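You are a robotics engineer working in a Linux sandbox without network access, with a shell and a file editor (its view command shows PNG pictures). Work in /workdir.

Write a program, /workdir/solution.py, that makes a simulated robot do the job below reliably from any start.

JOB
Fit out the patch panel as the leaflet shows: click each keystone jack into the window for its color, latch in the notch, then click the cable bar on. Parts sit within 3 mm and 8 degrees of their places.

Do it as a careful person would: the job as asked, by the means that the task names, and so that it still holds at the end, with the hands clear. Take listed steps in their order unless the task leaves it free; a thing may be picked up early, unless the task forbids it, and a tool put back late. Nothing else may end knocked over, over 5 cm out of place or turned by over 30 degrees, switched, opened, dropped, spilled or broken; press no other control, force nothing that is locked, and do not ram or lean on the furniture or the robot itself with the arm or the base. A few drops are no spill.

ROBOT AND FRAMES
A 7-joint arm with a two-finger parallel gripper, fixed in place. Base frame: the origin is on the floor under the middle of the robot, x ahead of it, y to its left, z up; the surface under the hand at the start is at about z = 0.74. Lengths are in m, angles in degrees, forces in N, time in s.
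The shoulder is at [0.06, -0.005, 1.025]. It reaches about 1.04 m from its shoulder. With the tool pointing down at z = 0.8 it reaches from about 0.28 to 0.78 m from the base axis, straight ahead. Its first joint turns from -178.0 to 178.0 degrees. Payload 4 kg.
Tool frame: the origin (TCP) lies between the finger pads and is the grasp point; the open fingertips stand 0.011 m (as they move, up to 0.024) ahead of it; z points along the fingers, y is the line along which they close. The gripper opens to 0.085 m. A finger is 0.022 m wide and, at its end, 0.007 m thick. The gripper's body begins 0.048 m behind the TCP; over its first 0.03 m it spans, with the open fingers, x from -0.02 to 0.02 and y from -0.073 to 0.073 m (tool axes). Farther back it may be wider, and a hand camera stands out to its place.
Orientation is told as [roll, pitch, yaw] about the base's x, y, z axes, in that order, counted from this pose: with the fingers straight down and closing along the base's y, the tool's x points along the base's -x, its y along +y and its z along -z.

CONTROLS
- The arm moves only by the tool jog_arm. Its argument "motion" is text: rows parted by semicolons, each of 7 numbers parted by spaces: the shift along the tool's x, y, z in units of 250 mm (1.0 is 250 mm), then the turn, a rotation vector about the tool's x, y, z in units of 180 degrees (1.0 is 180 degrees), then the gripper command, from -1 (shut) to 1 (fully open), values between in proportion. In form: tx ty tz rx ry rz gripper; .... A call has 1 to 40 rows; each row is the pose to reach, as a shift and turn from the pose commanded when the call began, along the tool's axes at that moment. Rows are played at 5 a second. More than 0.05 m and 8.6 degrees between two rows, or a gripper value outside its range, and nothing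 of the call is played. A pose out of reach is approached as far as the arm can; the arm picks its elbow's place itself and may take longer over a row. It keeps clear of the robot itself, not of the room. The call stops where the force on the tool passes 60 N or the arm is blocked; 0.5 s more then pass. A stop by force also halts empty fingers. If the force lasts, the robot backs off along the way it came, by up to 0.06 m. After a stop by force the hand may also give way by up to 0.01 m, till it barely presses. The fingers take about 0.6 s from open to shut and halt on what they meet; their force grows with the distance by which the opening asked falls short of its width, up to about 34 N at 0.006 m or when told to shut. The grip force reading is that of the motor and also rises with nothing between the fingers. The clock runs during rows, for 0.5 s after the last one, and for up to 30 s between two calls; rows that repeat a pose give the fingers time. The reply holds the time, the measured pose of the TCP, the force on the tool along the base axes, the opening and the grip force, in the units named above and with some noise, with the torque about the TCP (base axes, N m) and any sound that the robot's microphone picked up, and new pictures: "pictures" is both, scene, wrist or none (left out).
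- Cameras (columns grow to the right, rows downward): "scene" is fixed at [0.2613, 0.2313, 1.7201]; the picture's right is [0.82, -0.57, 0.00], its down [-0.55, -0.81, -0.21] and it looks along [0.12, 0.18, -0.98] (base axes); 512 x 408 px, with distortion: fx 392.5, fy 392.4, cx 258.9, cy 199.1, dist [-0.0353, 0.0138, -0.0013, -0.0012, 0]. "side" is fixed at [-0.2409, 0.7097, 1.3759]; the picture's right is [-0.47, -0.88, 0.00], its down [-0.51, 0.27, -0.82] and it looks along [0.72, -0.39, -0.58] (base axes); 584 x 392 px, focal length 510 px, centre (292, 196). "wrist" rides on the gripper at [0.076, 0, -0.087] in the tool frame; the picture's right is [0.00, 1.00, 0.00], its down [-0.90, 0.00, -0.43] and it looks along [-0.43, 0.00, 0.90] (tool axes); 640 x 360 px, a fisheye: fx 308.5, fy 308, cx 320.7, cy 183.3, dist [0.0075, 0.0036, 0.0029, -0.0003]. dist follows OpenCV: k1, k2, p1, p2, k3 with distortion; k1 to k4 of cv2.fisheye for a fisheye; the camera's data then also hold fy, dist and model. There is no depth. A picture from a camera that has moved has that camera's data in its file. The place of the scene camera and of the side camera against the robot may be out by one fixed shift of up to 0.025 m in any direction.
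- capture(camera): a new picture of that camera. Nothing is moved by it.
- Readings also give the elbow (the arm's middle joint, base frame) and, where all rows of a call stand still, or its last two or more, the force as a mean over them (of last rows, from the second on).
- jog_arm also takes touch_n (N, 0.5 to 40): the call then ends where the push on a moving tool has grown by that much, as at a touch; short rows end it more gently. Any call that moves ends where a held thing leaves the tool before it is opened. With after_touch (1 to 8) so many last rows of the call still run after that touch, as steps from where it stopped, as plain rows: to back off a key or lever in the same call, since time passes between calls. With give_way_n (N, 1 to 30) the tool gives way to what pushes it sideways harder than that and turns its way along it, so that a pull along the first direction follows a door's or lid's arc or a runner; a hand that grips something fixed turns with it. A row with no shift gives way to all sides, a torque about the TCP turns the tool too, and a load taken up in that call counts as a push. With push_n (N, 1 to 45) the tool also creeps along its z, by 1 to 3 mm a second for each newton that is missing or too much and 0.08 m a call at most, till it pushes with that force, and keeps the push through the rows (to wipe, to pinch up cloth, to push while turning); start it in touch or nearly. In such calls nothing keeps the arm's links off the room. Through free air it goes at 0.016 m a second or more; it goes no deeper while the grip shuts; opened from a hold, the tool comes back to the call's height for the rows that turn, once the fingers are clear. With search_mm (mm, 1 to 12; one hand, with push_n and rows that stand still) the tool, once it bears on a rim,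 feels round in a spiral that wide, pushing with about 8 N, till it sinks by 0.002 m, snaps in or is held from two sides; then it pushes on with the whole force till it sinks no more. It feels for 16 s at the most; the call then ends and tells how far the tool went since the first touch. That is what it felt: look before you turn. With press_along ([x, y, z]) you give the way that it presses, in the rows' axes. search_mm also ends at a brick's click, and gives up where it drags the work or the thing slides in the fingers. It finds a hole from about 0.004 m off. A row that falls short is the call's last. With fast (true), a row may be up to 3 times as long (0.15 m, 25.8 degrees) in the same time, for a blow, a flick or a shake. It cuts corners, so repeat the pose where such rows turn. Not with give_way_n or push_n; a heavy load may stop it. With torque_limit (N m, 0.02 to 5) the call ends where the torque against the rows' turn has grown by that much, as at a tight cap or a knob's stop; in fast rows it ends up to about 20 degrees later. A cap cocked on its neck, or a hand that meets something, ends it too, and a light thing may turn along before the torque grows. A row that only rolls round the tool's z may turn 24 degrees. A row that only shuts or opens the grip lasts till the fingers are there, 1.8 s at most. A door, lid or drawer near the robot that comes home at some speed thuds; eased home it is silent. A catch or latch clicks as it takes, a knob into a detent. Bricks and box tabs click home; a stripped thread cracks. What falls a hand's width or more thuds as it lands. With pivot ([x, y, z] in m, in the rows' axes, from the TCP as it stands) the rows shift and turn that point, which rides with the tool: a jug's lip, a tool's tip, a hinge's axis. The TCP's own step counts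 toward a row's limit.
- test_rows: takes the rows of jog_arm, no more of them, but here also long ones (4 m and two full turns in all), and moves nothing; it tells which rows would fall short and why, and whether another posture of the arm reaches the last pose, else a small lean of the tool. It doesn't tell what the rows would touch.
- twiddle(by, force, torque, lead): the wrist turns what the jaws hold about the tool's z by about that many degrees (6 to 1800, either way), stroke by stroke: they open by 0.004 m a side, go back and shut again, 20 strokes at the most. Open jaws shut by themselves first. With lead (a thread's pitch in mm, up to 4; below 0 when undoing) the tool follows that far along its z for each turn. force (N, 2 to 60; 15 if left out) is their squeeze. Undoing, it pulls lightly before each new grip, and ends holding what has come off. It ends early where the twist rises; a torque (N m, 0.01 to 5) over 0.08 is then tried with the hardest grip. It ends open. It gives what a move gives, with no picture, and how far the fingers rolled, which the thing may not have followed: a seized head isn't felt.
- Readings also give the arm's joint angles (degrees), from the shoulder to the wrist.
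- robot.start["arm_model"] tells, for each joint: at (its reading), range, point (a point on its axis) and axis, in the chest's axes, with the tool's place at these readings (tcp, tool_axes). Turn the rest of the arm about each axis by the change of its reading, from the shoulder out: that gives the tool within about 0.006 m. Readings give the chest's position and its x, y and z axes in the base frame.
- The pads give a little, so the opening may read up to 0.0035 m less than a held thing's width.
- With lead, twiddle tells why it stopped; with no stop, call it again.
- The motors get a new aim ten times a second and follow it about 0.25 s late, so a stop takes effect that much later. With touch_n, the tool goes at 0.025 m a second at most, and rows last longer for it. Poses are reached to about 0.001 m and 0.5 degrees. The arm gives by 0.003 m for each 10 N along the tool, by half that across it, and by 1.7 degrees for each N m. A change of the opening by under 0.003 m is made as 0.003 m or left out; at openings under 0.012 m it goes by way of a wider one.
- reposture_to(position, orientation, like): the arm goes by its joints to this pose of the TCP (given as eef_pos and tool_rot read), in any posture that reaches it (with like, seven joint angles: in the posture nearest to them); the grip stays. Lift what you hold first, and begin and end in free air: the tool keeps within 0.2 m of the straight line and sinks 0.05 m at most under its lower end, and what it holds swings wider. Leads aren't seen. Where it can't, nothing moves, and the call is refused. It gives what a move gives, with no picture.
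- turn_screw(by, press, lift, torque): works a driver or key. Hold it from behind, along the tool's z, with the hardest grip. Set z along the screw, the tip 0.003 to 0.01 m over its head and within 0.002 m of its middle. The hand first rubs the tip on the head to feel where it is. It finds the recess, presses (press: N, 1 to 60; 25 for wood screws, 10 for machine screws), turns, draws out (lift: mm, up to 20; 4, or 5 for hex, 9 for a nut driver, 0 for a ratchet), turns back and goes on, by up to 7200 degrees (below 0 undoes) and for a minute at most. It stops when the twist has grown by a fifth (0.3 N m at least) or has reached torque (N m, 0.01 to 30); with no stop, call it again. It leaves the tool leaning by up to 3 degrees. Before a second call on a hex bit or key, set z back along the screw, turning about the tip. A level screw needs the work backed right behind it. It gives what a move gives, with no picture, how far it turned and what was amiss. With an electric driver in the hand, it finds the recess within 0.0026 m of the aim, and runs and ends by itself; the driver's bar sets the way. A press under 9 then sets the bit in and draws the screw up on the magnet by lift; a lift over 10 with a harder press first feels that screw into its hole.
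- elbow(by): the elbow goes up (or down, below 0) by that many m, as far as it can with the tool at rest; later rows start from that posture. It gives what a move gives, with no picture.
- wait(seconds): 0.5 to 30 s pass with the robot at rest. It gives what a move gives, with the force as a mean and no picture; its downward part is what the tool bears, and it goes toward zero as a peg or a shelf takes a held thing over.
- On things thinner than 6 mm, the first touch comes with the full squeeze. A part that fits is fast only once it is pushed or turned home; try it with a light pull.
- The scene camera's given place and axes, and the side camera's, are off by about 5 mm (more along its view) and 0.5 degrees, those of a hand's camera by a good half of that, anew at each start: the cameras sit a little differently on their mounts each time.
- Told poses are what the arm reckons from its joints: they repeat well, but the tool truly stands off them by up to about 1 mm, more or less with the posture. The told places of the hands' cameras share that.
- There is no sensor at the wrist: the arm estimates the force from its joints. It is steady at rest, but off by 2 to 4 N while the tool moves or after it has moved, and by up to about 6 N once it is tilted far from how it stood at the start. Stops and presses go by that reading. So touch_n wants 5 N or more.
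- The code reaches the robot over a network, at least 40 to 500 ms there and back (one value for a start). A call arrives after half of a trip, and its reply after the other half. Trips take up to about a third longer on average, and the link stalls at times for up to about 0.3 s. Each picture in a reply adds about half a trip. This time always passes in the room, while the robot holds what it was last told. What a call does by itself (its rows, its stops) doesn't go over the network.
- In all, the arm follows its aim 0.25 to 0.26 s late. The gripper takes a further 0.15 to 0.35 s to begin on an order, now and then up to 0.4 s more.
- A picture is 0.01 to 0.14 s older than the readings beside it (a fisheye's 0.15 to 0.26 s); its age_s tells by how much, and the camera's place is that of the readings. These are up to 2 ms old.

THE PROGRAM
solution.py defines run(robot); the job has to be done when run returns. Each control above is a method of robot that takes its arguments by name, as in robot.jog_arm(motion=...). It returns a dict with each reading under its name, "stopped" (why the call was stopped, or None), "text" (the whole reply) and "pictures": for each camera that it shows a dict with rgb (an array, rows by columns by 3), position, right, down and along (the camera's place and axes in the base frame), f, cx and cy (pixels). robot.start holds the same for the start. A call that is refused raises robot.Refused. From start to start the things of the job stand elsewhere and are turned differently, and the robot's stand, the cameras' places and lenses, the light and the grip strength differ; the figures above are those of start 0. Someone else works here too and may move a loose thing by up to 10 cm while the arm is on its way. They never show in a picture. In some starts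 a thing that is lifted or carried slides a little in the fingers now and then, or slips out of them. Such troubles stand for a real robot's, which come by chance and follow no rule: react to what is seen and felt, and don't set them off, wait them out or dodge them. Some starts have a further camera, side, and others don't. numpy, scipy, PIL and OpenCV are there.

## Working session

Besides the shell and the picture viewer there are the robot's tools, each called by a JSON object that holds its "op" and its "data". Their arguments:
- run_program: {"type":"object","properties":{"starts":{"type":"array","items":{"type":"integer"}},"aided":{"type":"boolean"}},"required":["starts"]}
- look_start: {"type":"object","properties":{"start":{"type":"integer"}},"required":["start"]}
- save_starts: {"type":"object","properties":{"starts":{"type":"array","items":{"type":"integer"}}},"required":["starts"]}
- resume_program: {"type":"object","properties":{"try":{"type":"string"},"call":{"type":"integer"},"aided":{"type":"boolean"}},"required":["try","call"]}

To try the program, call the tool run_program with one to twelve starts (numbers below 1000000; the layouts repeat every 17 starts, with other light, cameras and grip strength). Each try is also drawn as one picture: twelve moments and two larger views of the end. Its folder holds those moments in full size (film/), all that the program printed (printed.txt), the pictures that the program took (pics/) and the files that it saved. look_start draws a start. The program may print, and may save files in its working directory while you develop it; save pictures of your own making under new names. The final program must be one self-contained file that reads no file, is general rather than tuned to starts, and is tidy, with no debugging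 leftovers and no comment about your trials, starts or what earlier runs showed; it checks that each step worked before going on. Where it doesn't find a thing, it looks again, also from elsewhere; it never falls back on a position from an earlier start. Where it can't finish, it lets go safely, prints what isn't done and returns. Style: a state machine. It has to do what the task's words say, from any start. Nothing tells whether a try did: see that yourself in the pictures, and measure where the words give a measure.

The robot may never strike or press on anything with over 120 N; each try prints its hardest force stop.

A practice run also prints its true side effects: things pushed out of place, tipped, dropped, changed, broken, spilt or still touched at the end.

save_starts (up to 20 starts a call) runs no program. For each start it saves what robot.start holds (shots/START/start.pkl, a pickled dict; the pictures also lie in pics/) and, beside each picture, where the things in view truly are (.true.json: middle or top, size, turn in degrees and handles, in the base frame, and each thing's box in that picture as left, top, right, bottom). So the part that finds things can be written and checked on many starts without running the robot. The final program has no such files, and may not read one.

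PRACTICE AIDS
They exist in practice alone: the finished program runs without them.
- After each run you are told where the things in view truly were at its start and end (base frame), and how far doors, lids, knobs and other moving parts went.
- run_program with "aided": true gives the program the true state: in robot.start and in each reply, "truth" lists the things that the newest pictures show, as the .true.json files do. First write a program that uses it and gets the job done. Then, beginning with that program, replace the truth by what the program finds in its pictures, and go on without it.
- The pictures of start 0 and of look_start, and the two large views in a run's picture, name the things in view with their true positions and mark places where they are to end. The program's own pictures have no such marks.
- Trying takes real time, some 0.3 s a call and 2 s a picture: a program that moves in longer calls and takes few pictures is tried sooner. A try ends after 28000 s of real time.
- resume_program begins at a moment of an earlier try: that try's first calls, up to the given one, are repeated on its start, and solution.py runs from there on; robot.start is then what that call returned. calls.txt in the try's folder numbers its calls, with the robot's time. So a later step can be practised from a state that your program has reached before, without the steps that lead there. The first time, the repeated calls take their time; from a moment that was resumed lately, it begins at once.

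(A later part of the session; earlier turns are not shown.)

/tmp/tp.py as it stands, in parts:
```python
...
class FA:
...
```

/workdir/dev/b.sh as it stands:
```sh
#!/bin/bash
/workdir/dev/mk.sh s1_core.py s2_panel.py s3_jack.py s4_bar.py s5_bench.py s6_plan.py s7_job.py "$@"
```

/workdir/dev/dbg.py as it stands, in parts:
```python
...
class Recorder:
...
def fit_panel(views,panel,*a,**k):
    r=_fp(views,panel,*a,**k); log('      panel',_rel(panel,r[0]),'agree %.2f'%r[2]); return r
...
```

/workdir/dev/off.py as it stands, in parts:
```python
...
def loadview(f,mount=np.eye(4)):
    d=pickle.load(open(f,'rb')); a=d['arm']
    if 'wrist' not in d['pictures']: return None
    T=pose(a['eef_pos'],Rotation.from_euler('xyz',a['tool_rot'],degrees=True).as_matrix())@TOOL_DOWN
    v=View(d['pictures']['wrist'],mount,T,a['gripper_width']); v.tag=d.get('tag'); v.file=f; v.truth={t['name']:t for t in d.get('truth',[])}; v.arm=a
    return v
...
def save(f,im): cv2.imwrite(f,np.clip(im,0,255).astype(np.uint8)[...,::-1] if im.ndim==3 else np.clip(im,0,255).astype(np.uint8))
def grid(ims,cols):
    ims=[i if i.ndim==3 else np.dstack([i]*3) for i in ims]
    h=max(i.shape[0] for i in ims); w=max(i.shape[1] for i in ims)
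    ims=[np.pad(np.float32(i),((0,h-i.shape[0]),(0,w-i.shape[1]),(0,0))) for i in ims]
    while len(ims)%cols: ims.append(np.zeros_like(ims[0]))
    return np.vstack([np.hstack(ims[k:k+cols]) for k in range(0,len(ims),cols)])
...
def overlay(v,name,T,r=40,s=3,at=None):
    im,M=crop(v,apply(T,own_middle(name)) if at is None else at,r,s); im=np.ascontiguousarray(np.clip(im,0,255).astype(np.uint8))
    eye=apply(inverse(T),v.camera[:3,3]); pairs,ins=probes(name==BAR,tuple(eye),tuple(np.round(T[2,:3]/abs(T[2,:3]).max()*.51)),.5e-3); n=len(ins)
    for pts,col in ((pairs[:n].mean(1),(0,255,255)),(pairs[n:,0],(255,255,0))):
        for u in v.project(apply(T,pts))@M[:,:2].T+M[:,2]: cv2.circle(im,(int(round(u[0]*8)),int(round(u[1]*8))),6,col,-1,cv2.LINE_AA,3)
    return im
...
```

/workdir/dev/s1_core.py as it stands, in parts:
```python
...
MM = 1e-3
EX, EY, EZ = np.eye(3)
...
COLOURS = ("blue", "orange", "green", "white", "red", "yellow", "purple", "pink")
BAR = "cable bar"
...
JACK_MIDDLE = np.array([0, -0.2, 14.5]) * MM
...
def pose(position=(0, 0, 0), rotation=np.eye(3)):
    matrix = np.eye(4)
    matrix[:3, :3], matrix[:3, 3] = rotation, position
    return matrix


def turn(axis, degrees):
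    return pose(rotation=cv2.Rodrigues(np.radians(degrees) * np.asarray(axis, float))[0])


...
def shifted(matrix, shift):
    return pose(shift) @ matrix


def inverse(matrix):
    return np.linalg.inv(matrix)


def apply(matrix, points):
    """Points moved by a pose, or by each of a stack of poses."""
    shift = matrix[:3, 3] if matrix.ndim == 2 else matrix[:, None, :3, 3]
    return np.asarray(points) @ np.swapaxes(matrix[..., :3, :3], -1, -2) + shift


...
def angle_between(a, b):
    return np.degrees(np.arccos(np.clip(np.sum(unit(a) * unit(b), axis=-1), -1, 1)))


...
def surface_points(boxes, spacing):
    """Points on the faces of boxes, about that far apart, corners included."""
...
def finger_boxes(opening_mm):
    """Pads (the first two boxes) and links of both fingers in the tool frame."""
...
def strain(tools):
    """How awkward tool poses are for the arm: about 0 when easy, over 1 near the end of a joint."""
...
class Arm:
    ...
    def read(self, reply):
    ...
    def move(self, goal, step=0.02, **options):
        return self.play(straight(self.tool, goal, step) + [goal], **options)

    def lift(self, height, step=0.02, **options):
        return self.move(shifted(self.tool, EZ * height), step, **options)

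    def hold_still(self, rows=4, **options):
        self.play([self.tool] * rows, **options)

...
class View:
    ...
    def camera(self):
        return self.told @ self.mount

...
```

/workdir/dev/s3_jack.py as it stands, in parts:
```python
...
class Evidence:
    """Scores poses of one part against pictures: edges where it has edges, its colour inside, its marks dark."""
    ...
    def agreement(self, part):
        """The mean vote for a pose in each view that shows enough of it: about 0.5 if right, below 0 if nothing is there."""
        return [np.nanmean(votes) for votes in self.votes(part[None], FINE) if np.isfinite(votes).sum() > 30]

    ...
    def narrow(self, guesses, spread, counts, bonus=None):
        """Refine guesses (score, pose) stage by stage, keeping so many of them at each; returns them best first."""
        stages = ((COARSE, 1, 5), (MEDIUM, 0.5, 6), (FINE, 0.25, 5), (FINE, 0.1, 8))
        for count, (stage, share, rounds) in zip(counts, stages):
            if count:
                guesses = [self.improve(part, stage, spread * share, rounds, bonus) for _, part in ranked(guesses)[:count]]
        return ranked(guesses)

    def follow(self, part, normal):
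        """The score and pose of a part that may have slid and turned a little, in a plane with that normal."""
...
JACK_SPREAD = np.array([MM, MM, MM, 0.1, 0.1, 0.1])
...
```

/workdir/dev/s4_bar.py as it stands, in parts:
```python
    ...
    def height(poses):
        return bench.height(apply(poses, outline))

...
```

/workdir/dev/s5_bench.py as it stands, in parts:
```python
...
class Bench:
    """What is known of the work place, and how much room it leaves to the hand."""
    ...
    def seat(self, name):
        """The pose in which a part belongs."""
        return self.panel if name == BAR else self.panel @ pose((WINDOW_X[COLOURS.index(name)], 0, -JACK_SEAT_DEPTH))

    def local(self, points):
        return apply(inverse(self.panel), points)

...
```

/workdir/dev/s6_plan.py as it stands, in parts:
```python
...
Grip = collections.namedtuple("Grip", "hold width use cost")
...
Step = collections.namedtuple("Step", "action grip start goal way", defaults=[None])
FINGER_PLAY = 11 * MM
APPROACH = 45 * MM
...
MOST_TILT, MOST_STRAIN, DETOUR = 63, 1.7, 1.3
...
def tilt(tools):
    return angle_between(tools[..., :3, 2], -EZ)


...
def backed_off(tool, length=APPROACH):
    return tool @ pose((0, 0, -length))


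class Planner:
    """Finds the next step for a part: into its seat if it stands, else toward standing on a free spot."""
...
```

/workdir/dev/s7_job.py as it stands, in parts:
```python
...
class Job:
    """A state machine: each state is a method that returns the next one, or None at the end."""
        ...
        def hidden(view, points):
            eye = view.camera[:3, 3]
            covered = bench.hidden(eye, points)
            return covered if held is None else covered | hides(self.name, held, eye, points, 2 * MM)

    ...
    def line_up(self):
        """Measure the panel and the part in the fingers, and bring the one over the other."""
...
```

```bash
cd /workdir/dev; grep -A8 "^line_up blue" ../runs/023_start17/log.txt | cut -c1-200; cat > x_base.py <<'EOF'

def restore(robot,f):
    import pickle
    rec=Recorder(robot); d=pickle.load(open(f,'rb')); st=d['state']
    rec.start=rec.last=dict(d['arm'],pictures=d['pictures'])
    job=Job(rec); rec.job=job
    b=Bench(st['bench']['panel']); b.__dict__.update(st['bench']); job.bench=b; job.mount=st['mount']; job.name=job.wanted=st['name']; job.held=st['held']
    s=st['step']; job.step=s and Step(s[0],Grip(*s[1]),*s[2:])
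    job.arm.asked_opening=0 if job.held is not None else job.arm.opening
    return job,rec
EOF
cat > x_search.py <<'EOF'

def run(robot):
    job,rec=restore(robot,'/workdir/runs/023_start17/c0068.pkl'); arm=job.arm; b=job.bench
    job.line_up()
    home=b.seat('blue')@inverse(job.held); loc=lambda: b.local(arm.tool[:3,3])*1e3
    home=shifted(home,b.panel[:3,:3]@np.array([1.2,-1.3,0])*MM)
    print('home',b.local(home[:3,3])*1e3)
    for mm in (2,3):
      for off in ((0,0),(1,0),(-1,0),(0,1),(0,-1),(1.5,1.5),(-1.5,1.5),(-2,-.5),(2,-1),(3,0),(0,-3),(6,-2)):
        h=shifted(home,b.panel[:3,:3]@np.r_[off,0]*MM)
        arm.move(shifted(h,EZ*.013),step=.008); arm.move(shifted(h,-EZ*MM),step=.004,touch_n=6); a=loc(); t=rec.last['clock']
        if a[2]>38:
            arm.hold_still(5,push_n=8,search_mm=mm)
        e=loc(); print(mm,off,a.round(1),(e-a).round(1),'t %.1f'%(rec.last['clock']-t),(arm.stopped or '')[17:50])
        arm.lift(.012,step=.004)
EOF
./b.sh dbg.py x_base.py x_search.py; ls ../runs/023_start17/c006*
```

```text
line_up blue  call 68 clock 155 cpu 15
      panel [-0.55  0.21  0.  ] mm [ 0.    0.   -0.03] deg agree 0.77
      follow blue [-0.01  0.33 -0.72] mm [0.   0.06 0.  ] deg
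      confirms blue [0.44]
enter blue  call 69 clock 155 cpu 15
   [70] {'touch_n': 6} [-83.6   -0.45  41.04] F [-1.0, 0.0, 2.4] w 0.0176 stopped in row 6: the force on the tool changed by as much a []
   [71] {'push_n': 8, 'search_mm': 4} [-81.69  -2.08  34.94] F [-2.33, -1.83, 8.23] w 0.0176 stopped in row 5: it sank and bears again, or is held from t ['the tool went since the first touch: [0.0004
   [72] {'push_n': 15} [-82.26  -2.08  33.74] F [-4.64, -3.39, 13.34] w 0.0176  ['heard: snap']
check_seat blue  call 75 clock 169 cpu 15
../runs/023_start17/c0063.pkl
../runs/023_start17/c0069.pkl
```

```bash
cd /workdir/dev; sed -i 's/c0068/c0069/' x_search.py; ./b.sh dbg.py x_base.py x_search.py; sed -n 66,72p ../runs/023_start17/calls.txt
```

```text
66 150.6 s jog_arm
67 151.8 s jog_arm
68 154.9 s jog_arm
69 155.1 s capture
70 157.3 s jog_arm
71 162.1 s jog_arm
72 163.8 s jog_arm
```

{"op": "resume_program", "data": {"try": "023_start17", "call": 69}}

```text
start 17: the program ran to its end; ended at 424 s after 94 calls; force stops 0; side effects: pp blue is still touched; picture: runs/024_start17/film.png
truly, at the start (base frame, m): blue keystone middle [0.339, 0.318, 0.756], turned 96.0 degrees; orange keystone middle [0.201, 0.457, 0.756], turned 12.0 degrees; green keystone middle [0.643, 0.299, 0.756], turned 167.0 degrees; white keystone middle [0.249, 0.427, 0.756], turned 34.0 degrees; red keystone middle [0.308, 0.713, 0.751], turned 16.0 degrees; yellow keystone middle [0.606, 0.347, 0.756], turned 144.0 degrees; purple keystone middle [0.445, 0.58, 0.751], turned 65.0 degrees; pink keystone middle [0.558, 0.27, 0.756], turned 65.0 degrees; cable bar middle [0.566, 0.483, 0.752], turned -9.0 degrees; patch panel middle [0.396, 0.438, 0.759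], turned -45.0 degrees; panel kit board middle [0.385, 0.428, 0.748], turned -45.0 degrees
truly, at the end (base frame, m): blue keystone middle [0.342, 0.495, 0.779], turned -45.0 degrees; orange keystone middle [0.201, 0.457, 0.756], turned 12.0 degrees; green keystone middle [0.643, 0.299, 0.756], turned 167.0 degrees; white keystone middle [0.249, 0.427, 0.756], turned 33.0 degrees; red keystone middle [0.308, 0.713, 0.751], turned 16.0 degrees; yellow keystone middle [0.606, 0.347, 0.756], turned 144.0 degrees; purple keystone middle [0.445, 0.58, 0.751], turned 65.0 degrees; pink keystone middle [0.558, 0.27, 0.756], turned 65.0 degrees; cable bar middle [0.566, 0.483, 0.752], turned -9.0 degrees; patch panel middle [0.401, 0.435, 0.776], turned -45.0 degrees; panel kit board middle [0.385, 0.428, 0.748], turned -45.0 degrees; panel leaflet middle [0.69, 0.65, 0.873], turned -47.0 degrees
home [-83.03  -2.45  34.11]
2 (0, 0) [-83.   -1.9  39.8] [ 0.  -0.4 -4.8] t 3.1  it sank and bears again, or is h
2 (1, 0) [-82.5  -2.4  40.1] [ 0.3 -0.7 -5.2] t 3.1  it sank and bears again, or is h
2 (-1, 0) [-83.1  -2.6  40. ] [ 1.5 -0.4 -5. ] t 4.5  it sank and bears again, or is h
2 (0, 1) [-83.6  -1.1  41.1] [ 1.6 -1.7 -6.1] t 4.5  it sank and bears again, or is h
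2 (0, -1) [-82.8  -2.7  39.5] [ 0.1 -0.8 -4.7] t 17.9 
2 (1.5, 1.5) [-82.4  -1.8  40.7] [-0.2 -1.8 -5.8] t 5.9  it sank and bears again, or is h
2 (-1.5, 1.5) [-84.6  -0.8  41.5] [ 2.1 -2.6 -7. ] t 6.6  it sank and bears again, or is h
2 (-2, -0.5) [-85.2  -3.1  41.4] [ 0.9 -2.4 -1. ] t 17.3 
2 (2, -1) [-81.1  -3.7  41.4] [-2.8 -0.  -7.1] t 5.2  it sank and bears again, or is h
2 (3, 0) [-80.3  -2.   41. ] [-3.4 -1.  -6.9] t 6.9  it sank and bears again, or is h
2 (0, -3) [-83.6  -3.5  34.3] [0. 0. 0.] t 0.0  the force on the tool changed by
2 (6, -2) [-77.1  -4.6  41. ] [-0.1 -0.1 -0.2] t 17.3 
3 (0, 0) [-83.1  -2.4  39.1] [-0.1 -1.1 -5.1] t 4.4  it sank and bears again, or is h
3 (1, 0) [-82.   -2.   40.6] [-0.2 -1.3 -6.6] t 6.1  it sank and bears again, or is h
3 (-1, 0) [-83.7  -1.7  40. ] [ 1.4 -0.8 -6.1] t 4.2  it sank and bears again, or is h
3 (0, 1) [-83.   -1.3  40.1] [ 0.4 -1.  -6. ] t 4.1  it sank and bears again, or is h
3 (0, -1) [-83.1  -3.3  38.5] [ 0.4 -0.6 -4.8] t 9.6  it sank and bears again, or is h
3 (1.5, 1.5) [-81.8  -1.1  40.5] [-1.8 -1.3 -8. ] t 8.8  it sank and bears again, or is h
3 (-1.5, 1.5) [-84.5  -1.5  41.6] [ 1.7 -1.1 -9. ] t 8.1  it sank and bears again, or is h
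3 (-2, -0.5) [-85.   -2.5  41.1] [ 1.2 -0.4 -8.6] t 7.2  it sank and bears again, or is h
3 (2, -1) [-83.2  -2.7  37.7] [0. 0. 0.] t 0.0  the force on the tool changed by
3 (3, 0) [-80.8  -2.2  34.1] [0. 0. 0.] t 0.0 
3 (0, -3) [-82.6  -5.2  41.3] [-1.1  3.3 -7.4] t 11.8  it sank and bears again, or is h
3 (6, -2) [-77.4  -4.1  41.5] [-0.5  2.5 -7.4] t 6.9  it sank and bears again, or is h
```

```bash
cd /workdir/runs; grep -A28 "^recover cable" 023_start22/log.txt | cut -c1-150; grep -A6 "^locate_bar" 023_start28/log.txt | head -9| cut -c1-150; cat > /tmp/ti2.py <<'EOF'
exec(open('/workdir/dev/off.py').read())
from multiprocessing import Pool
cv2.setNumThreads(1)
def one(r):
    vs=[]
    for f in sorted(glob.glob(r+'/c0*.pkl'))[-60:]:
        d=pickle.load(open(f,'rb'))
        if d['tag']=='inspect': st=d['state']; vs.append(loadview(f,st['mount']))
    b=Bench(st['bench']['panel']); b.__dict__.update(st['bench']); o=[]
    b.panel=fit_panel(vs,b.panel,hidden=lambda v,p:b.hidden(v.camera[:3,3],p))[0]
    for n in COLOURS:
        seat=b.seat(n); ev=Evidence(n,vs,b,seat[:3,3]); p=ev.follow(seat,EZ)[1]
        gs=[(0,seat@pose((0,0,.008))@turn(EY,a)@pose((0,0,-.008+abs(a)*1.4e-4))) for a in (0,-14,14)]
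        s,q=ev.narrow(gs,JACK_SPREAD,(0,3,3,1))[0]
        o.append('%.2f/%.2f %2.0f %.1f'%(np.mean(ev.agreement(p)),np.mean(ev.agreement(q)),angle_between(q[:3,2],EZ),np.linalg.norm(apply(q,JACK_MIDDLE)-apply(seat,JACK_MIDDLE))*1e3))
    return r[-7:]+' '+' | '.join(o)
if __name__=='__main__':
    for r in Pool(2).map(one,sorted(glob.glob('/workdir/runs/02[23]*'))): print(r)
EOF
OMP_NUM_THREADS=1 python /tmp/ti2.py
```

```text
recover cable bar  call 469 clock 1093 cpu 85
locate cable bar  call 470 clock 1095 cpu 85
locate_bar cable bar  call 470 clock 1095 cpu 85
survey cable bar  call 470 clock 1095 cpu 85
locate cable bar  call 483 clock 1127 cpu 90
locate_bar cable bar  call 483 clock 1127 cpu 90
      confirms cable bar [0.28 0.38 0.23 0.37]
plan cable bar  call 492 clock 1152 cpu 92
survey cable bar  call 492 clock 1152 cpu 93
locate cable bar  call 505 clock 1184 cpu 98
locate_bar cable bar  call 505 clock 1184 cpu 98
      confirms cable bar [0.28 0.38 0.22 0.37]
plan cable bar  call 514 clock 1210 cpu 100
survey cable bar  call 514 clock 1210 cpu 101
locate cable bar  call 527 clock 1243 cpu 106
locate_bar cable bar  call 527 clock 1243 cpu 106
      confirms cable bar [0.19 0.28 0.31 0.25]
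plan cable bar  call 536 clock 1270 cpu 108
      step move move w 12 tilt 20/20 strain 0.3/0.0 [35.22 90.01 -5.21] -> [245.47 -15.     1.78]
approach cable bar  call 537 clock 1270 cpu 108
      follow cable bar [-0.53 -0.13  0.6 ] mm [-0.   -0.08 -0.03] deg
      confirms cable bar [0.29]
pick cable bar  call 540 clock 1281 cpu 109
   [542] {'touch_n': 8} [ 42.04 132.63  11.25] F [-0.1, 0.7, 2.3] w 0.0229  []
      width 10.4 [-0.1 -4.6  0. ] mm [0. 0. 0.] deg
carry cable bar  call 543 clock 1288 cpu 109
set_down cable bar  call 545 clock 1294 cpu 109
   [546] {'touch_n': 5} [287.96 -22.62  19.65] F [-0.5, 0.7, 2.1] w 0.0104  []
locate cable bar  call 548 clock 1300 cpu 109
locate_bar cable bar  call 428 clock 905 cpu 81
      confirms cable bar [-0.03  0.03  0.03  0.03]
survey cable bar  call 437 clock 930 cpu 83
locate cable bar  call 450 clock 960 cpu 88
locate_bar cable bar  call 450 clock 960 cpu 88
      confirms cable bar [0.26 0.22 0.26 0.19]
plan cable bar  call 459 clock 983 cpu 90
      step move move w 12 tilt 1/1 strain 0.5/0.0 [ 72.44 109.28  -5.3 ] -> [185.47 -15.     1.78]
approach cable bar  call 460 clock 983 cpu 90
start18 0.37/0.44  1 2.2 | 0.36/0.43  3 1.4 | 0.39/0.43  2 1.5 | 0.20/0.25 11 1.2 | 0.37/0.43  3 2.1 | 0.40/0.44  3 1.7 | 0.35/0.41  3 1.5 | 0.32/0.37  1 2.4
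start19 0.48/0.46  2 1.1 | 0.54/0.51  3 1.9 | 0.38/0.40  1 2.0 | 0.26/0.35  7 2.5 | 0.37/0.40  2 1.5 | 0.39/0.46  3 1.9 | 0.35/0.40  2 2.0 | 0.39/0.43  4 2.4
start23 0.45/0.49  1 1.3 | 0.45/0.47  2 1.1 | 0.41/0.47  2 1.2 | 0.27/0.34  4 1.3 | 0.39/0.44  5 1.0 | 0.41/0.45  4 1.2 | 0.33/0.38  5 1.1 | 0.32/0.37  2 3.6
start27 0.46/0.46  1 0.4 | 0.50/0.50  1 0.9 | 0.49/0.51  2 0.7 | 0.33/0.37  3 1.2 | 0.40/0.45  4 1.0 | 0.41/0.45  4 1.0 | 0.34/0.40  6 1.6 | 0.33/0.40  3 1.9
start17 0.40/0.42  1 1.7 | 0.19/0.49 16 4.8 | 0.36/0.41  0 1.4 | 0.24/0.31  8 1.7 | 0.39/0.47  0 2.3 | 0.39/0.46  1 2.0 | 0.42/0.47  2 1.6 | 0.33/0.41  1 2.4
start20 0.40/0.45  0 2.0 | 0.42/0.47  1 1.5 | 0.42/0.47  1 1.2 | 0.20/0.26 10 0.7 | 0.39/0.48  2 1.7 | 0.41/0.44  2 1.6 | 0.39/0.48  3 1.7 | 0.35/0.42  5 1.9
start21 0.35/0.42  2 1.5 | 0.38/0.44  2 1.9 | 0.36/0.41  1 1.5 | 0.24/0.28  6 1.8 | 0.40/0.45  0 1.9 | 0.39/0.45  0 1.5 | 0.39/0.43  1 1.3 | 0.31/0.36  3 3.2
start22 0.36/0.44  1 1.7 | 0.46/0.49  1 1.8 | 0.41/0.44  2 1.3 | 0.26/0.33  4 1.1 | 0.40/0.42  1 1.7 | 0.37/0.38  9 2.9 | 0.37/0.42  4 1.2 | 0.37/0.41  1 1.1
start24 0.33/0.37  1 2.0 | 0.38/0.42  1 1.4 | 0.36/0.38  1 1.2 | 0.22/0.25  8 0.8 | 0.37/0.42  2 2.4 | 0.38/0.45  2 1.9 | 0.32/0.37  5 1.5 | 0.26/0.35  7 1.8
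start25 0.45/0.47  1 1.2 | 0.45/0.49  1 1.5 | 0.47/0.52  2 1.2 | 0.27/0.34  3 1.1 | 0.41/0.47  4 1.0 | 0.41/0.44  4 1.0 | 0.35/0.40  4 1.2 | 0.34/0.40  3 1.8
start26 0.42/0.45  1 1.4 | 0.42/0.45  1 1.1 | 0.42/0.45  1 1.0 | 0.20/0.28 11 0.9 | 0.38/0.46  2 1.7 | 0.44/0.46  3 1.7 | 0.35/0.39  2 1.4 | 0.33/0.37  2 2.0
start28 0.37/0.40  1 1.6 | 0.42/0.43  2 1.4 | 0.40/0.41  1 1.3 | 0.20/0.25 10 0.6 | 0.37/0.44  1 1.8 | 0.40/0.43  4 1.6 | 0.33/0.38  4 1.6 | 0.33/0.39  3 2.1
```

```bash
cd /workdir/dev; cat > /tmp/tb.py <<'EOF'
exec(open('/tmp/tp.py').read().split('def one')[0])
ims=[]
for run,calls in (('023_start22',(494,516,540)),('023_start28',(431,463))):
  fs=sorted(glob.glob(f'/workdir/runs/{run}/c0*.pkl')); num=lambda f:int(f[-8:-4])
  for c in calls:
    f=[f for f in fs if num(f)>=c][0]; st=pickle.load(open(f,'rb'))['state']
    b=Bench(st['bench']['panel']); b.__dict__.update(st['bench']); n=BAR
    raw=b.loose[BAR]; p=Planner(b,FA(),n); P=p.part
    print(run,f[-9:],'feet',np.round(b.local(apply(raw,[(-.111,0,0),(.111,0,0)]))*1e3,1).tolist(),'rail',np.round(b.local(apply(raw,[(-.111,0,.0395),(.111,0,.0395)]))*1e3,1).tolist(),'roll %.1f'%angle_between(raw[:3,2],EZ))
    g0=[g for g in fs if num(g)<c][-1] if c!=431 else f
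    v=loadview(g0,st['mount']); ims.append(overlay(v,BAR,raw,160,1,at=apply(raw,(0,0,.02)))[60:260])
    rows=[]
    for g in p.grips:
        t=P@g.hold
        if tilt(t)<MOST_TILT and abs(t[2,1])<.6:
            pads = surface_points(finger_boxes(round((g.width + FINGER_PLAY / 2) / MM))[:2], 4 * MM)
            back = max(1.4 * MM - b.height(apply(t, pads)), 0) / -t[2, 2]; t=backed_off(t,back)
            room=b.room([backed_off(t,l) for l in np.linspace(0,APPROACH,4)],g.width+FINGER_PLAY,n)
            rows.append((back,'   %s w%.0f tilt %.0f ycl %.2f strain %.1f back %.1f room %.1f'%(g.use,g.width*1e3,tilt(t),t[2,1],strain(t),back*1e3,room*1e3)))
    for r in sorted(rows)[:8:2]: print(r[1])
save('/tmp/o.png',grid(ims,3))
EOF
OMP_NUM_THREADS=1 python /tmp/tb.py
```

```text
023_start22 c0495.pkl feet [[-76.8, 92.6, 5.6], [145.2, 94.0, 6.6]] rail [[-76.9, 128.2, -11.5], [145.1, 129.6, -10.5]] roll 115.6
   move w12 tilt 1 ycl -0.02 strain 0.0 back 0.0 room 0.3
   move w12 tilt 1 ycl -0.02 strain 0.0 back 0.0 room 0.5
   move w12 tilt 1 ycl 0.02 strain 0.0 back 0.0 room 0.4
   move w12 tilt 9 ycl -0.16 strain 0.4 back 1.9 room 1.4
023_start22 c0517.pkl feet [[-76.6, 92.7, 5.5], [145.4, 94.1, 6.3]] rail [[-76.7, 128.3, -11.6], [145.2, 129.7, -10.8]] roll 115.7
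   move w12 tilt 1 ycl -0.02 strain 0.0 back 0.0 room 0.4
   move w12 tilt 1 ycl -0.02 strain 0.0 back 0.0 room 0.7
   move w12 tilt 1 ycl 0.02 strain 0.0 back 0.0 room 0.5
   move w12 tilt 9 ycl -0.16 strain 0.4 back 2.2 room 1.5
023_start22 c0540.pkl feet [[-75.8, 92.6, 5.7], [146.2, 94.0, 5.2]] rail [[-76.0, 128.4, -11.1], [146.0, 129.7, -11.6]] roll 115.2
   move w12 tilt 1 ycl -0.02 strain 0.0 back 0.2 room 0.4
   move w12 tilt 1 ycl -0.02 strain 0.0 back 0.2 room 0.6
   move w12 tilt 1 ycl 0.02 strain 0.0 back 0.2 room 0.5
   move w12 tilt 9 ycl -0.16 strain 0.4 back 2.4 room 1.5
023_start28 c0431.pkl feet [[-36.9, 115.8, 11.5], [183.0, 85.7, 6.1]] rail [[-32.4, 151.7, -4.5], [187.5, 121.6, -9.9]] roll 113.8
   move w12 tilt 1 ycl -0.02 strain 0.3 back 0.0 room 4.7
   move w12 tilt 1 ycl -0.02 strain 0.4 back 0.0 room 6.5
   move w12 tilt 1 ycl 0.02 strain 0.4 back 0.0 room 5.3
   move w12 tilt 18 ycl -0.02 strain 0.3 back 0.0 room 3.8
023_start28 c0463.pkl feet [[-37.0, 127.7, -0.5], [182.2, 92.8, -1.1]] rail [[-31.0, 165.3, -11.2], [188.2, 130.3, -11.8]] roll 105.6
   roll w15 tilt 38 ycl 0.00 strain 479.0 back 0.0 room 1.4
   move w12 tilt 1 ycl -0.02 strain 0.5 back 0.3 room 4.1
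   move w12 tilt 1 ycl 0.02 strain 0.5 back 0.3 room 4.1
   move w12 tilt 1 ycl 0.02 strain 0.5 back 0.3 room 4.1
```

View /tmp/o.png

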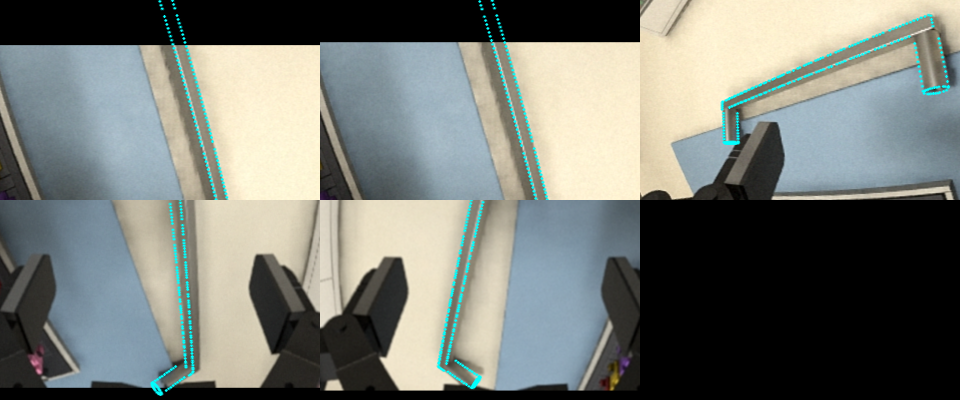

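```bash
cd /workdir; wc -l dev/s*.py; cat dev/b.sh; cat dev/s1_core.py
```

```text
  474 dev/s1_core.py
  133 dev/s2_panel.py
  213 dev/s3_jack.py
  105 dev/s4_bar.py
  160 dev/s5_bench.py
  210 dev/s6_plan.py
  443 dev/s7_job.py
   18 dev/seq.py
 1756 total
#!/bin/bash
/workdir/dev/mk.sh s1_core.py s2_panel.py s3_jack.py s4_bar.py s5_bench.py s6_plan.py s7_job.py "$@"
"""Fit out a keystone patch panel: click eight jacks into their windows, then the cable bar onto its pins.

Everything is found with the cameras. Loose parts lie on their sides, so each is first stood
up on a free spot of the board, gripped again from above, and then pressed home.
Lengths are in metres, poses are 4 x 4 matrices in the base frame unless noted.
"""
import collections
import functools
import itertools

import cv2
import numpy as np
from scipy.optimize import least_squares
from scipy.spatial import cKDTree
from scipy.spatial.transform import Rotation

MM = 1e-3
EX, EY, EZ = np.eye(3)


def boxes_mm(*rows):
    """Boxes from rows (x0, x1, y0, y1, z0, z1) in mm, as an array [box, low or high, axis] in m."""
    return np.array(rows, float).reshape(-1, 3, 2).transpose(0, 2, 1) * MM


# ---------------------------------------------------------------------------------------------
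# The kit
# ---------------------------------------------------------------------------------------------

# The leaflet's colours for windows 1 to 8, which is also its order of assembly.
COLOURS = ("blue", "orange", "green", "white", "red", "yellow", "purple", "pink")
BAR = "cable bar"

# Panel frame: origin in the middle of the plate's top, x from window 1 to 8, y toward the notches.
WINDOW_X = (np.arange(8) - 3.5) * 24 * MM
PIN_X, PIN_HEIGHT = 111 * MM, 12 * MM
BOARD_TOP, TABLE_TOP = -11 * MM, -19 * MM
BOARD = boxes_mm((-300, 300, -140, 110, -19, -11))
PANEL = boxes_mm((-130.5, 130.5, -27.5, 27.5, -11, 0),
                 (-115, -107, -4, 4, 0, 12), (107, 115, -4, 4, 0, 12))
TABLE_HEIGHT = 0.74
LEAFLET_WIDTH = 0.42

# Jack frame: origin in the middle of the nose's face, z toward the toothed rear, y toward the latch.
JACK = boxes_mm((-7.15, 7.15, -8, 8, 0, 8.3), (-8.2, 8.2, -9.3, 8, 8.3, 22.5), (3.3, 8.2, -9.3, 8, 22.5, 28.3),
                (-8.2, -3.3, -9.3, 8, 22.5, 28.3), (-3, 3, 8, 11.5, 0.2, 14.3))
JACK_MIDDLE = np.array([0, -0.2, 14.5]) * MM
JACK_SEAT_DEPTH = 8 * MM

# Bar frame: origin midway between the feet, x along the rail, z from the feet to the rail.
RAIL = boxes_mm((-119, 119, -5.8, 5.8, 35, 44))[0]
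LEG_RADIUS = 7.4 * MM
LYING_ROLL = 99  # on its side it rests on the rail, with its feet in the air
BAR_SHAPE = np.concatenate([RAIL[None], boxes_mm((-118.4, -103.6, -7.4, 7.4, 0, 35), (103.6, 118.4, -7.4, 7.4, 0, 35))])


def shape_of(name):
    return BAR_SHAPE if name == BAR else JACK


def entry_height(name):
    """How far above its seat a part meets the window's rim or the pins' tops."""
    return PIN_HEIGHT if name == BAR else JACK_SEAT_DEPTH


def own_middle(name):
    return RAIL.mean(0) if name == BAR else JACK_MIDDLE


# ---------------------------------------------------------------------------------------------
# Poses and shapes
# ---------------------------------------------------------------------------------------------

def pose(position=(0, 0, 0), rotation=np.eye(3)):
    matrix = np.eye(4)
    matrix[:3, :3], matrix[:3, 3] = rotation, position
    return matrix


def turn(axis, degrees):
    return pose(rotation=cv2.Rodrigues(np.radians(degrees) * np.asarray(axis, float))[0])


def step_pose(vector):
    """The pose for a shift and a rotation vector (radians), six numbers in all; also for rows of them."""
    vector = np.array(vector, float)
    matrix = np.zeros(vector.shape[:-1] + (4, 4)) + np.eye(4)
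    matrix[..., :3, :3], matrix[..., :3, 3] = Rotation.from_rotvec(vector[..., 3:]).as_matrix(), vector[..., :3]
    return matrix


def shifted(matrix, shift):
    return pose(shift) @ matrix


def inverse(matrix):
    return np.linalg.inv(matrix)


def apply(matrix, points):
    """Points moved by a pose, or by each of a stack of poses."""
    shift = matrix[:3, 3] if matrix.ndim == 2 else matrix[:, None, :3, 3]
    return np.asarray(points) @ np.swapaxes(matrix[..., :3, :3], -1, -2) + shift


def unit(vectors):
    vectors = np.asarray(vectors, float)
    return vectors / np.maximum(np.linalg.norm(vectors, axis=-1, keepdims=True), 1e-12)


def rotation_vector(matrix):
    return Rotation.from_matrix(matrix[..., :3, :3]).as_rotvec()


def distance(a, b):
    return np.linalg.norm(a[..., :3, 3] - b[..., :3, 3], axis=-1)


def angle_between(a, b):
    return np.degrees(np.arccos(np.clip(np.sum(unit(a) * unit(b), axis=-1), -1, 1)))


def turn_between(a, b):
    return np.degrees(np.linalg.norm(rotation_vector(inverse(a) @ b), axis=-1))


def aligning(a, b):
    """The shortest rotation that takes direction a to direction b."""
    return turn(unit(np.cross(a, b)), angle_between(a, b))


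def wrap(degrees):
    return (degrees + 180) % 360 - 180


def surface_points(boxes, spacing):
    """Points on the faces of boxes, about that far apart, corners included."""
    points = []
    for low, high in boxes:
        lines = [np.linspace(a, b, int(np.ceil((b - a) / spacing)) + 1) for a, b in zip(low, high)]
        grid = np.stack(np.meshgrid(*lines), -1).reshape(-1, 3)
        points.append(grid[((grid == low) | (grid == high)).any(1)])
    return np.concatenate(points)


def grown(boxes, margin):
    return boxes + np.array([[-margin], [margin]])


def box_distance(boxes, points):
    """Signed distance from each point to the nearest of the boxes."""
    gap = np.abs(points[:, None] - boxes.mean(1)) - (boxes[:, 1] - boxes[:, 0]) / 2
    return (np.linalg.norm(np.maximum(gap, 0), axis=2) + np.minimum(gap.max(2), 0)).min(1)


def blocked(boxes, points, rays):
    """Whether rays that leave from points run into the boxes."""
    reach = (grown(boxes, -0.03 * MM) - points[:, None, None]) / (rays[:, None, None] + 1e-12)
    enter, leave = reach.min(2).max(2), reach.max(2).min(2)
    return ((enter < leave) & (leave > 0)).any(1)


def ramp(value, low, high):
    return np.clip((value - low) / (high - low), 0, 1)


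def ray_miss(boxes, origins, rays):
    """How far rays pass outside the outline of boxes (negative where they hit them)."""
    d = [np.ascontiguousarray(rays[..., i], np.float32) for i in range(3)]
    o = [np.ascontiguousarray(origins[..., i], np.float32) for i in range(3)]
    planes = []
    for j, k in ((0, 1), (1, 2), (2, 0)):
        length = np.hypot(d[j], d[k]) + 1e-9
        a, b = d[j] / length, d[k] / length
        planes.append((j, k, a, b, np.abs(a), np.abs(b), a * o[k] - b * o[j]))
    nearest = np.inf
    for low, high in boxes.astype(np.float32):
        mid, half = (low + high) / 2, (high - low) / 2
        gaps = [np.abs(a * mid[k] - b * mid[j] - offset) - size_a * half[k] - size_b * half[j]
                for j, k, a, b, size_a, size_b, offset in planes]
        nearest = np.minimum(nearest, np.maximum(np.maximum(gaps[0], gaps[1]), gaps[2]))
    return nearest


# ---------------------------------------------------------------------------------------------
# The hand and the arm
# ---------------------------------------------------------------------------------------------

TOOL_DOWN = np.diag([-1.0, 1, -1, 1])
FULL_OPENING = 85 * MM
TIP = 24 * MM
ARM_STIFFNESS = 2200.0
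UPPER_ARM, FOREARM, WRIST_TO_TCP = 0.421, 0.314, 0.3095
SHOULDER = np.array([0.06, 0, 1.025])
HAND_BODY = boxes_mm((-15, 15, -43, 43, -105, -50), (-38, 38, -38, 38, -340, -105),
                     (-57, -31, -16, 16, -122, -85), (64, 100, -14, 14, -117, -85),
                     (35, 70, -6, 6, -130, -100), (35, 80, -49, 49, -172, -140))


@functools.lru_cache(maxsize=None)
def finger_boxes(opening_mm):
    """Pads (the first two boxes) and links of both fingers in the tool frame."""
    h = opening_mm / 2
    tip = np.sqrt(57.5 ** 2 - (h - 5.7) ** 2) - 33.3
    rows = [(-11, 11, h, h + 7, tip - 38, tip), (-8, 8, h + 7, h + 13, tip - 38, tip - 5),
            (-14, 14, h + 1, h + 17, tip - 58, tip - 37), (-7, 7, h + 15, h + 31, tip - 58, tip - 41)]
    for share in (0.15, 0.4, 0.65, 0.9):
        y, z = (h + 7.5) * (1 - share) + 13 * share, (tip - 50) * (1 - share) - 84 * share
        rows.append((-20, 20, y - 7, y + 7, z - 9, z + 9))
        y, z = (h + 24) * (1 - share) + (56 + h / 4) * share, (tip - 50) * (1 - share) + (tip - 98) * share
        rows.append((-7, 7, y - 9, y + 9, z - 9, z + 9))
    return boxes_mm(*[box for x0, x1, y0, y1, z0, z1 in rows
                      for box in ((x0, x1, y0, y1, z0, z1), (x0, x1, -y1, -y0, z0, z1))])


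def hand_boxes(opening):
    return np.concatenate([finger_boxes(round(opening / MM)), HAND_BODY])


def posture(tools):
    """Wrist distance from the shoulder, wrist bend (in and across the arm's plane) and last joint angle."""
    x_axis, z_axis = tools[..., :3, 0], tools[..., :3, 2]
    to_wrist = tools[..., :3, 3] - WRIST_TO_TCP * z_axis - SHOULDER
    span = np.linalg.norm(to_wrist, axis=-1)
    along = unit(to_wrist)
    side = unit(np.cross(EZ, along))
    dip = np.arccos(np.clip((FOREARM ** 2 + span ** 2 - UPPER_ARM ** 2) / (2 * FOREARM * span), -1, 1))
    forearm = along * np.cos(dip)[..., None] - np.cross(along, side) * np.sin(dip)[..., None]
    inward = np.cross(side, forearm)
    bend = np.degrees(np.arctan2(np.sum(z_axis * inward, -1), np.sum(z_axis * forearm, -1)))
    across = np.degrees(np.arcsin(np.sum(z_axis * side, -1).clip(-1, 1)))
    hinge = unit(np.cross(forearm, z_axis) * np.where(bend < 0, -1, 1)[..., None] + 0.2 * side)
    roll = np.degrees(np.arctan2(np.sum(x_axis * hinge, -1), np.sum(x_axis * np.cross(hinge, z_axis), -1)))
    return span, bend, across, wrap(180 - roll)


def strain(tools):
    """How awkward tool poses are for the arm: about 0 when easy, over 1 near the end of a joint."""
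    span, bend, across, roll = posture(tools)
    total = np.degrees(np.arccos(np.cos(np.radians(bend)) * np.cos(np.radians(across))))

    def excess(value, easy, hard):
        return np.maximum((value - easy) / (hard - easy), 0) ** 2

    return (excess(span, 0.62, 0.722) + excess(span, 0.72, 0.728) + excess(span, 0.36, 0.262)
            + excess(total, 80, 112) + excess(np.abs(roll), 90, 160)
            + ramp(bend, 25, -10) ** 2 * (0.3 + excess(np.abs(across), 0, 35)))


def within_reach(tool):
    """The pose, shifted toward or away from the shoulder if the arm would be stretched or folded too far."""
    to_wrist = tool[:3, 3] - WRIST_TO_TCP * tool[:3, 2] - SHOULDER
    span = np.linalg.norm(to_wrist)
    return shifted(tool, unit(to_wrist) * (np.clip(span, 0.275, 0.722) - span))


def swing_and_twist(tool):
    """The tool's lean from straight down as a rotation vector, and its yaw before leaning (degrees)."""
    lean = aligning(EZ, -tool[:3, 2])
    upright = inverse(lean) @ tool @ TOOL_DOWN
    return rotation_vector(lean), np.degrees(np.arctan2(upright[1, 0], upright[0, 0]))


def azimuth(point):
    return np.degrees(np.arctan2(point[1] - SHOULDER[1], point[0] - SHOULDER[0]))


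def straight(start, end, step=0.02, degrees=6.0):
    """Poses on the direct way from start to end, end included."""
    shift, spin = end[:3, 3] - start[:3, 3], rotation_vector(inverse(start) @ end)
    count = int(max(1, np.ceil(np.linalg.norm(shift) / step), np.ceil(np.degrees(np.linalg.norm(spin)) / degrees)))
    return [shifted(start, shift * s) @ step_pose(np.r_[0, 0, 0, spin * s]) for s in np.arange(1, count + 1) / count]


def sweep(start, end, last_joint=None, step=0.035, degrees=7.0):
    """Poses from start to end that turn the hand the way round which the last joint allows."""
    lean_0, twist_0 = swing_and_twist(start)
    lean_1, twist_1 = swing_and_twist(end)
    bearing_0, bearing_1 = azimuth(start[:3, 3]), azimuth(end[:3, 3])
    roll_0 = posture(start)[3] if last_joint is None else last_joint
    roll_1 = posture(end)[3]
    spin = (roll_1 + wrap(180 + twist_1 - bearing_1 - roll_1) + bearing_1
            - roll_0 - wrap(180 + twist_0 - bearing_0 - roll_0) - bearing_0)
    shift = end[:3, 3] - start[:3, 3]
    angle = np.hypot(spin, np.degrees(np.linalg.norm(lean_1 - lean_0)))
    count = int(np.ceil(1.15 * max(np.linalg.norm(shift) / step, angle / degrees))) + 1
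    shares = np.arange(1, count + 1) / count
    shares -= 0.15 * np.sin(2 * np.pi * shares) / (2 * np.pi)
    return [step_pose(np.r_[start[:3, 3] + shift * s, lean_0 + (lean_1 - lean_0) * s])
            @ turn(EZ, twist_0 + spin * s) @ TOOL_DOWN for s in shares]


class Arm:
    """Plays tool poses on the robot and keeps its latest readings."""

    def __init__(self, robot):
        self.robot = robot
        self.asked_opening = FULL_OPENING
        self.clicks = 0
        self.read(robot.start)

    def read(self, reply):
        rotation = Rotation.from_euler("xyz", reply["tool_rot"], degrees=True).as_matrix()
        self.tool = pose(reply["eef_pos"], rotation) @ TOOL_DOWN
        self.last_joint = reply["joint angles"][-1]
        self.opening = reply["gripper_width"]
        self.push = reply.get("mean force", reply["ft_force"])[2]
        self.stopped = reply["stopped"]
        heard = " ".join(line for line in reply["text"].splitlines() if line.startswith("heard"))
        self.clicks += heard.count("snap") + heard.count("click")

    def rows(self, poses):
        """The poses as motion text, with turns that count on past a half turn."""
        steps = inverse(self.tool) @ np.array(poses)
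        turns = rotation_vector(steps) / np.pi
        for before, now in zip(turns, turns[1:]):
            now[:] = min(now, now - 2 * unit(now), key=lambda option: np.linalg.norm(option - before))
        grip = np.full(len(steps), self.asked_opening / FULL_OPENING * 2 - 1)
        return ";".join(" ".join(f"{value:.6f}" for value in row)
                        for row in np.column_stack([steps[:, :3, 3] / 0.25, turns, grip]))

    def play(self, poses, **options):
        """Go through the poses, in calls of under half a turn; False where the robot stopped or fell short."""
        while poses:
            count = max(1, np.argmax(np.r_[turn_between(self.tool, np.array(poses[:40])), 180] > 170))
            part, poses = poses[:count], poses[count:]
            self.read(self.robot.jog_arm(motion=self.rows(part), **options))
            if self.stopped or distance(self.tool, part[-1]) > 8 * MM or turn_between(self.tool, part[-1]) > 4:
                return False
        return True

    def move(self, goal, step=0.02, **options):
        return self.play(straight(self.tool, goal, step) + [goal], **options)

    def lift(self, height, step=0.02, **options):
        return self.move(shifted(self.tool, EZ * height), step, **options)

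    def hold_still(self, rows=4, **options):
        self.play([self.tool] * rows, **options)

    def grip(self, opening):
        self.asked_opening = opening
        self.hold_still()

    def unload(self):
        """Rise by as much as the arm has given under its push."""
        if self.push > 4:
            self.lift((self.push - 2) / ARM_STIFFNESS, 4 * MM)

    def can_play(self, poses):
        """Ask the robot whether its joints allow this way."""
        picked = [poses[i] for i in np.unique(np.linspace(0, len(poses) - 1, 40).round().astype(int))]
        try:
            return "short by" not in self.robot.test_rows(motion=self.rows(picked))["text"]
        except self.robot.Refused:
            return True


# ---------------------------------------------------------------------------------------------
# Pictures
# ---------------------------------------------------------------------------------------------

@functools.lru_cache(maxsize=None)
def fisheye_rays(height, width, fx, fy, cx, cy, dist):
    x, y = np.meshgrid((np.arange(width) - cx) / fx, (np.arange(height) - cy) / fy)
    radius = np.hypot(x, y) + 1e-9
    angle = radius
    for _ in range(8):
        angle = radius / np.polyval([*dist[::-1], 1], angle ** 2)
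    return np.stack([x / radius * np.sin(angle), y / radius * np.sin(angle), np.cos(angle)], -1)


class View:
    """A picture with its camera. `mount` corrects the told place of the camera, in its own axes."""

    def __init__(self, picture, mount=np.eye(4), tool=None, opening=None):
        axes = np.column_stack([picture["right"], picture["down"], picture["along"]])
        self.told = pose(picture["position"], Rotation.from_matrix(axes).as_matrix())
        self.mount, self.tool, self.opening = mount, tool, opening
        self.rgb = picture["rgb"].astype(np.float32)
        self.focal = np.array([picture["f"], picture.get("fy", picture["f"])])
        self.centre = np.array([picture["cx"], picture["cy"]])
        self.dist = tuple(picture.get("dist", (0, 0, 0, 0, 0)))
        self.fisheye = picture.get("model") == "fisheye"

    @property
    def camera(self):
        return self.told @ self.mount

    @property
    def own_rays(self):
        return fisheye_rays(*self.rgb.shape[:2], *self.focal, *self.centre, self.dist)

    def clear(self):
        """1 where a pixel shows the scene, 0 where it shows the fingers or the lens's rim."""
        if self.tool is None:
            return np.ones(self.rgb.shape[:2], np.float32)
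        camera = inverse(self.tool) @ self.camera
        rays = self.own_rays[::2, ::2]
        miss = ray_miss(hand_boxes(self.opening)[:-5], camera[:3, 3], rays @ camera[:3, :3].T)
        clear = ((miss > 2 * MM) & (rays[..., 2] > 0.47)).astype(np.float32)
        clear[-4:] = 0
        return cv2.resize(clear, self.rgb.shape[1::-1], interpolation=cv2.INTER_NEAREST)

    def project(self, points, camera=None):
        camera = self.camera if camera is None else camera
        x, y, z = np.tensordot(camera[:3, :3].T, np.asarray(points) - camera[:3, 3], (1, -1))
        radius = np.sqrt(x * x + y * y) + 1e-12
        if self.fisheye:
            off_axis, terms = np.arctan2(radius, z), self.dist
        else:
            off_axis, terms = np.minimum(radius / np.maximum(z, 1e-3), 1.5), self.dist[:2]
        scale = off_axis * np.polyval([*terms[::-1], 1], off_axis ** 2) / radius
        return np.stack([x * scale * self.focal[0] + self.centre[0], y * scale * self.focal[1] + self.centre[1]], -1)

    def sees(self, points):
        return sample(self.clear, self.project(points), outside=0) > 0.99


def sample(image, pixels, outside=None):
    """The image's values at pixel positions of any array shape."""
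    grid = np.asarray(pixels, np.float32)
    grid = grid if grid.ndim == 3 else grid.reshape(1, -1, 2)
    border = cv2.BORDER_REPLICATE if outside is None else cv2.BORDER_CONSTANT
    values = cv2.remap(image, grid, None, cv2.INTER_LINEAR, borderMode=border, borderValue=(outside or 0,) * 4)
    return values.reshape(np.shape(pixels)[:-1] + image.shape[2:])


def blur(image, sigma):
    return cv2.GaussianBlur(np.asarray(image, np.float32), (0, 0), sigma)


def chroma(rgb):
    """Colour without brightness: the logarithms of red over green and of blue over green."""
    log = np.log(np.asarray(rgb) + 6.0)
    return np.stack([log[..., 0] - log[..., 1], log[..., 2] - log[..., 1]], -1)


class Map:
    """A level grid of points in some frame, onto which pictures are laid out as seen from above."""

    def __init__(self, frame, x_range, y_range, z, cell):
        self.frame, self.cell = frame, cell
        x, y = np.meshgrid(np.arange(*x_range, cell), np.arange(*y_range, cell))
        self.local = np.stack([x, y, np.full_like(x, z)], -1)
        self.points = apply(frame, self.local)

    def lay_out(self, view):
        pixels = view.project(self.points)
        return sample(view.rgb, pixels), sample(view.clear, pixels, outside=0) > 0.99

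    def match(self, layers, stencil, reach, angles):
        """The best place for each angle of a stencil(x, y) -> one weight per layer, as (score, pose), best first."""
        count = int(reach / self.cell)
        x, y = np.meshgrid(*[np.arange(-count, count + 1) * self.cell] * 2)
        found = []
        for angle in angles:
            c, s = np.cos(np.radians(angle)), np.sin(np.radians(angle))
            weights = stencil(c * x + s * y, c * y - s * x)
            score = sum(cv2.filter2D(np.float32(layer), -1, np.float32(weight), borderType=cv2.BORDER_CONSTANT)
                        for layer, weight in zip(layers, weights))
            best = np.unravel_index(score.argmax(), score.shape)
            found.append((float(score[best]), self.frame @ pose(self.local[best]) @ turn(EZ, angle)))
        return sorted(found, key=lambda item: -item[0])


def patch(inside):
    """Weights that average over a part of a stencil."""
    return inside / inside.sum()


def rectangle(x, y, half_x, half_y):
    return (np.abs(x) < half_x) & (np.abs(y) < half_y)
```

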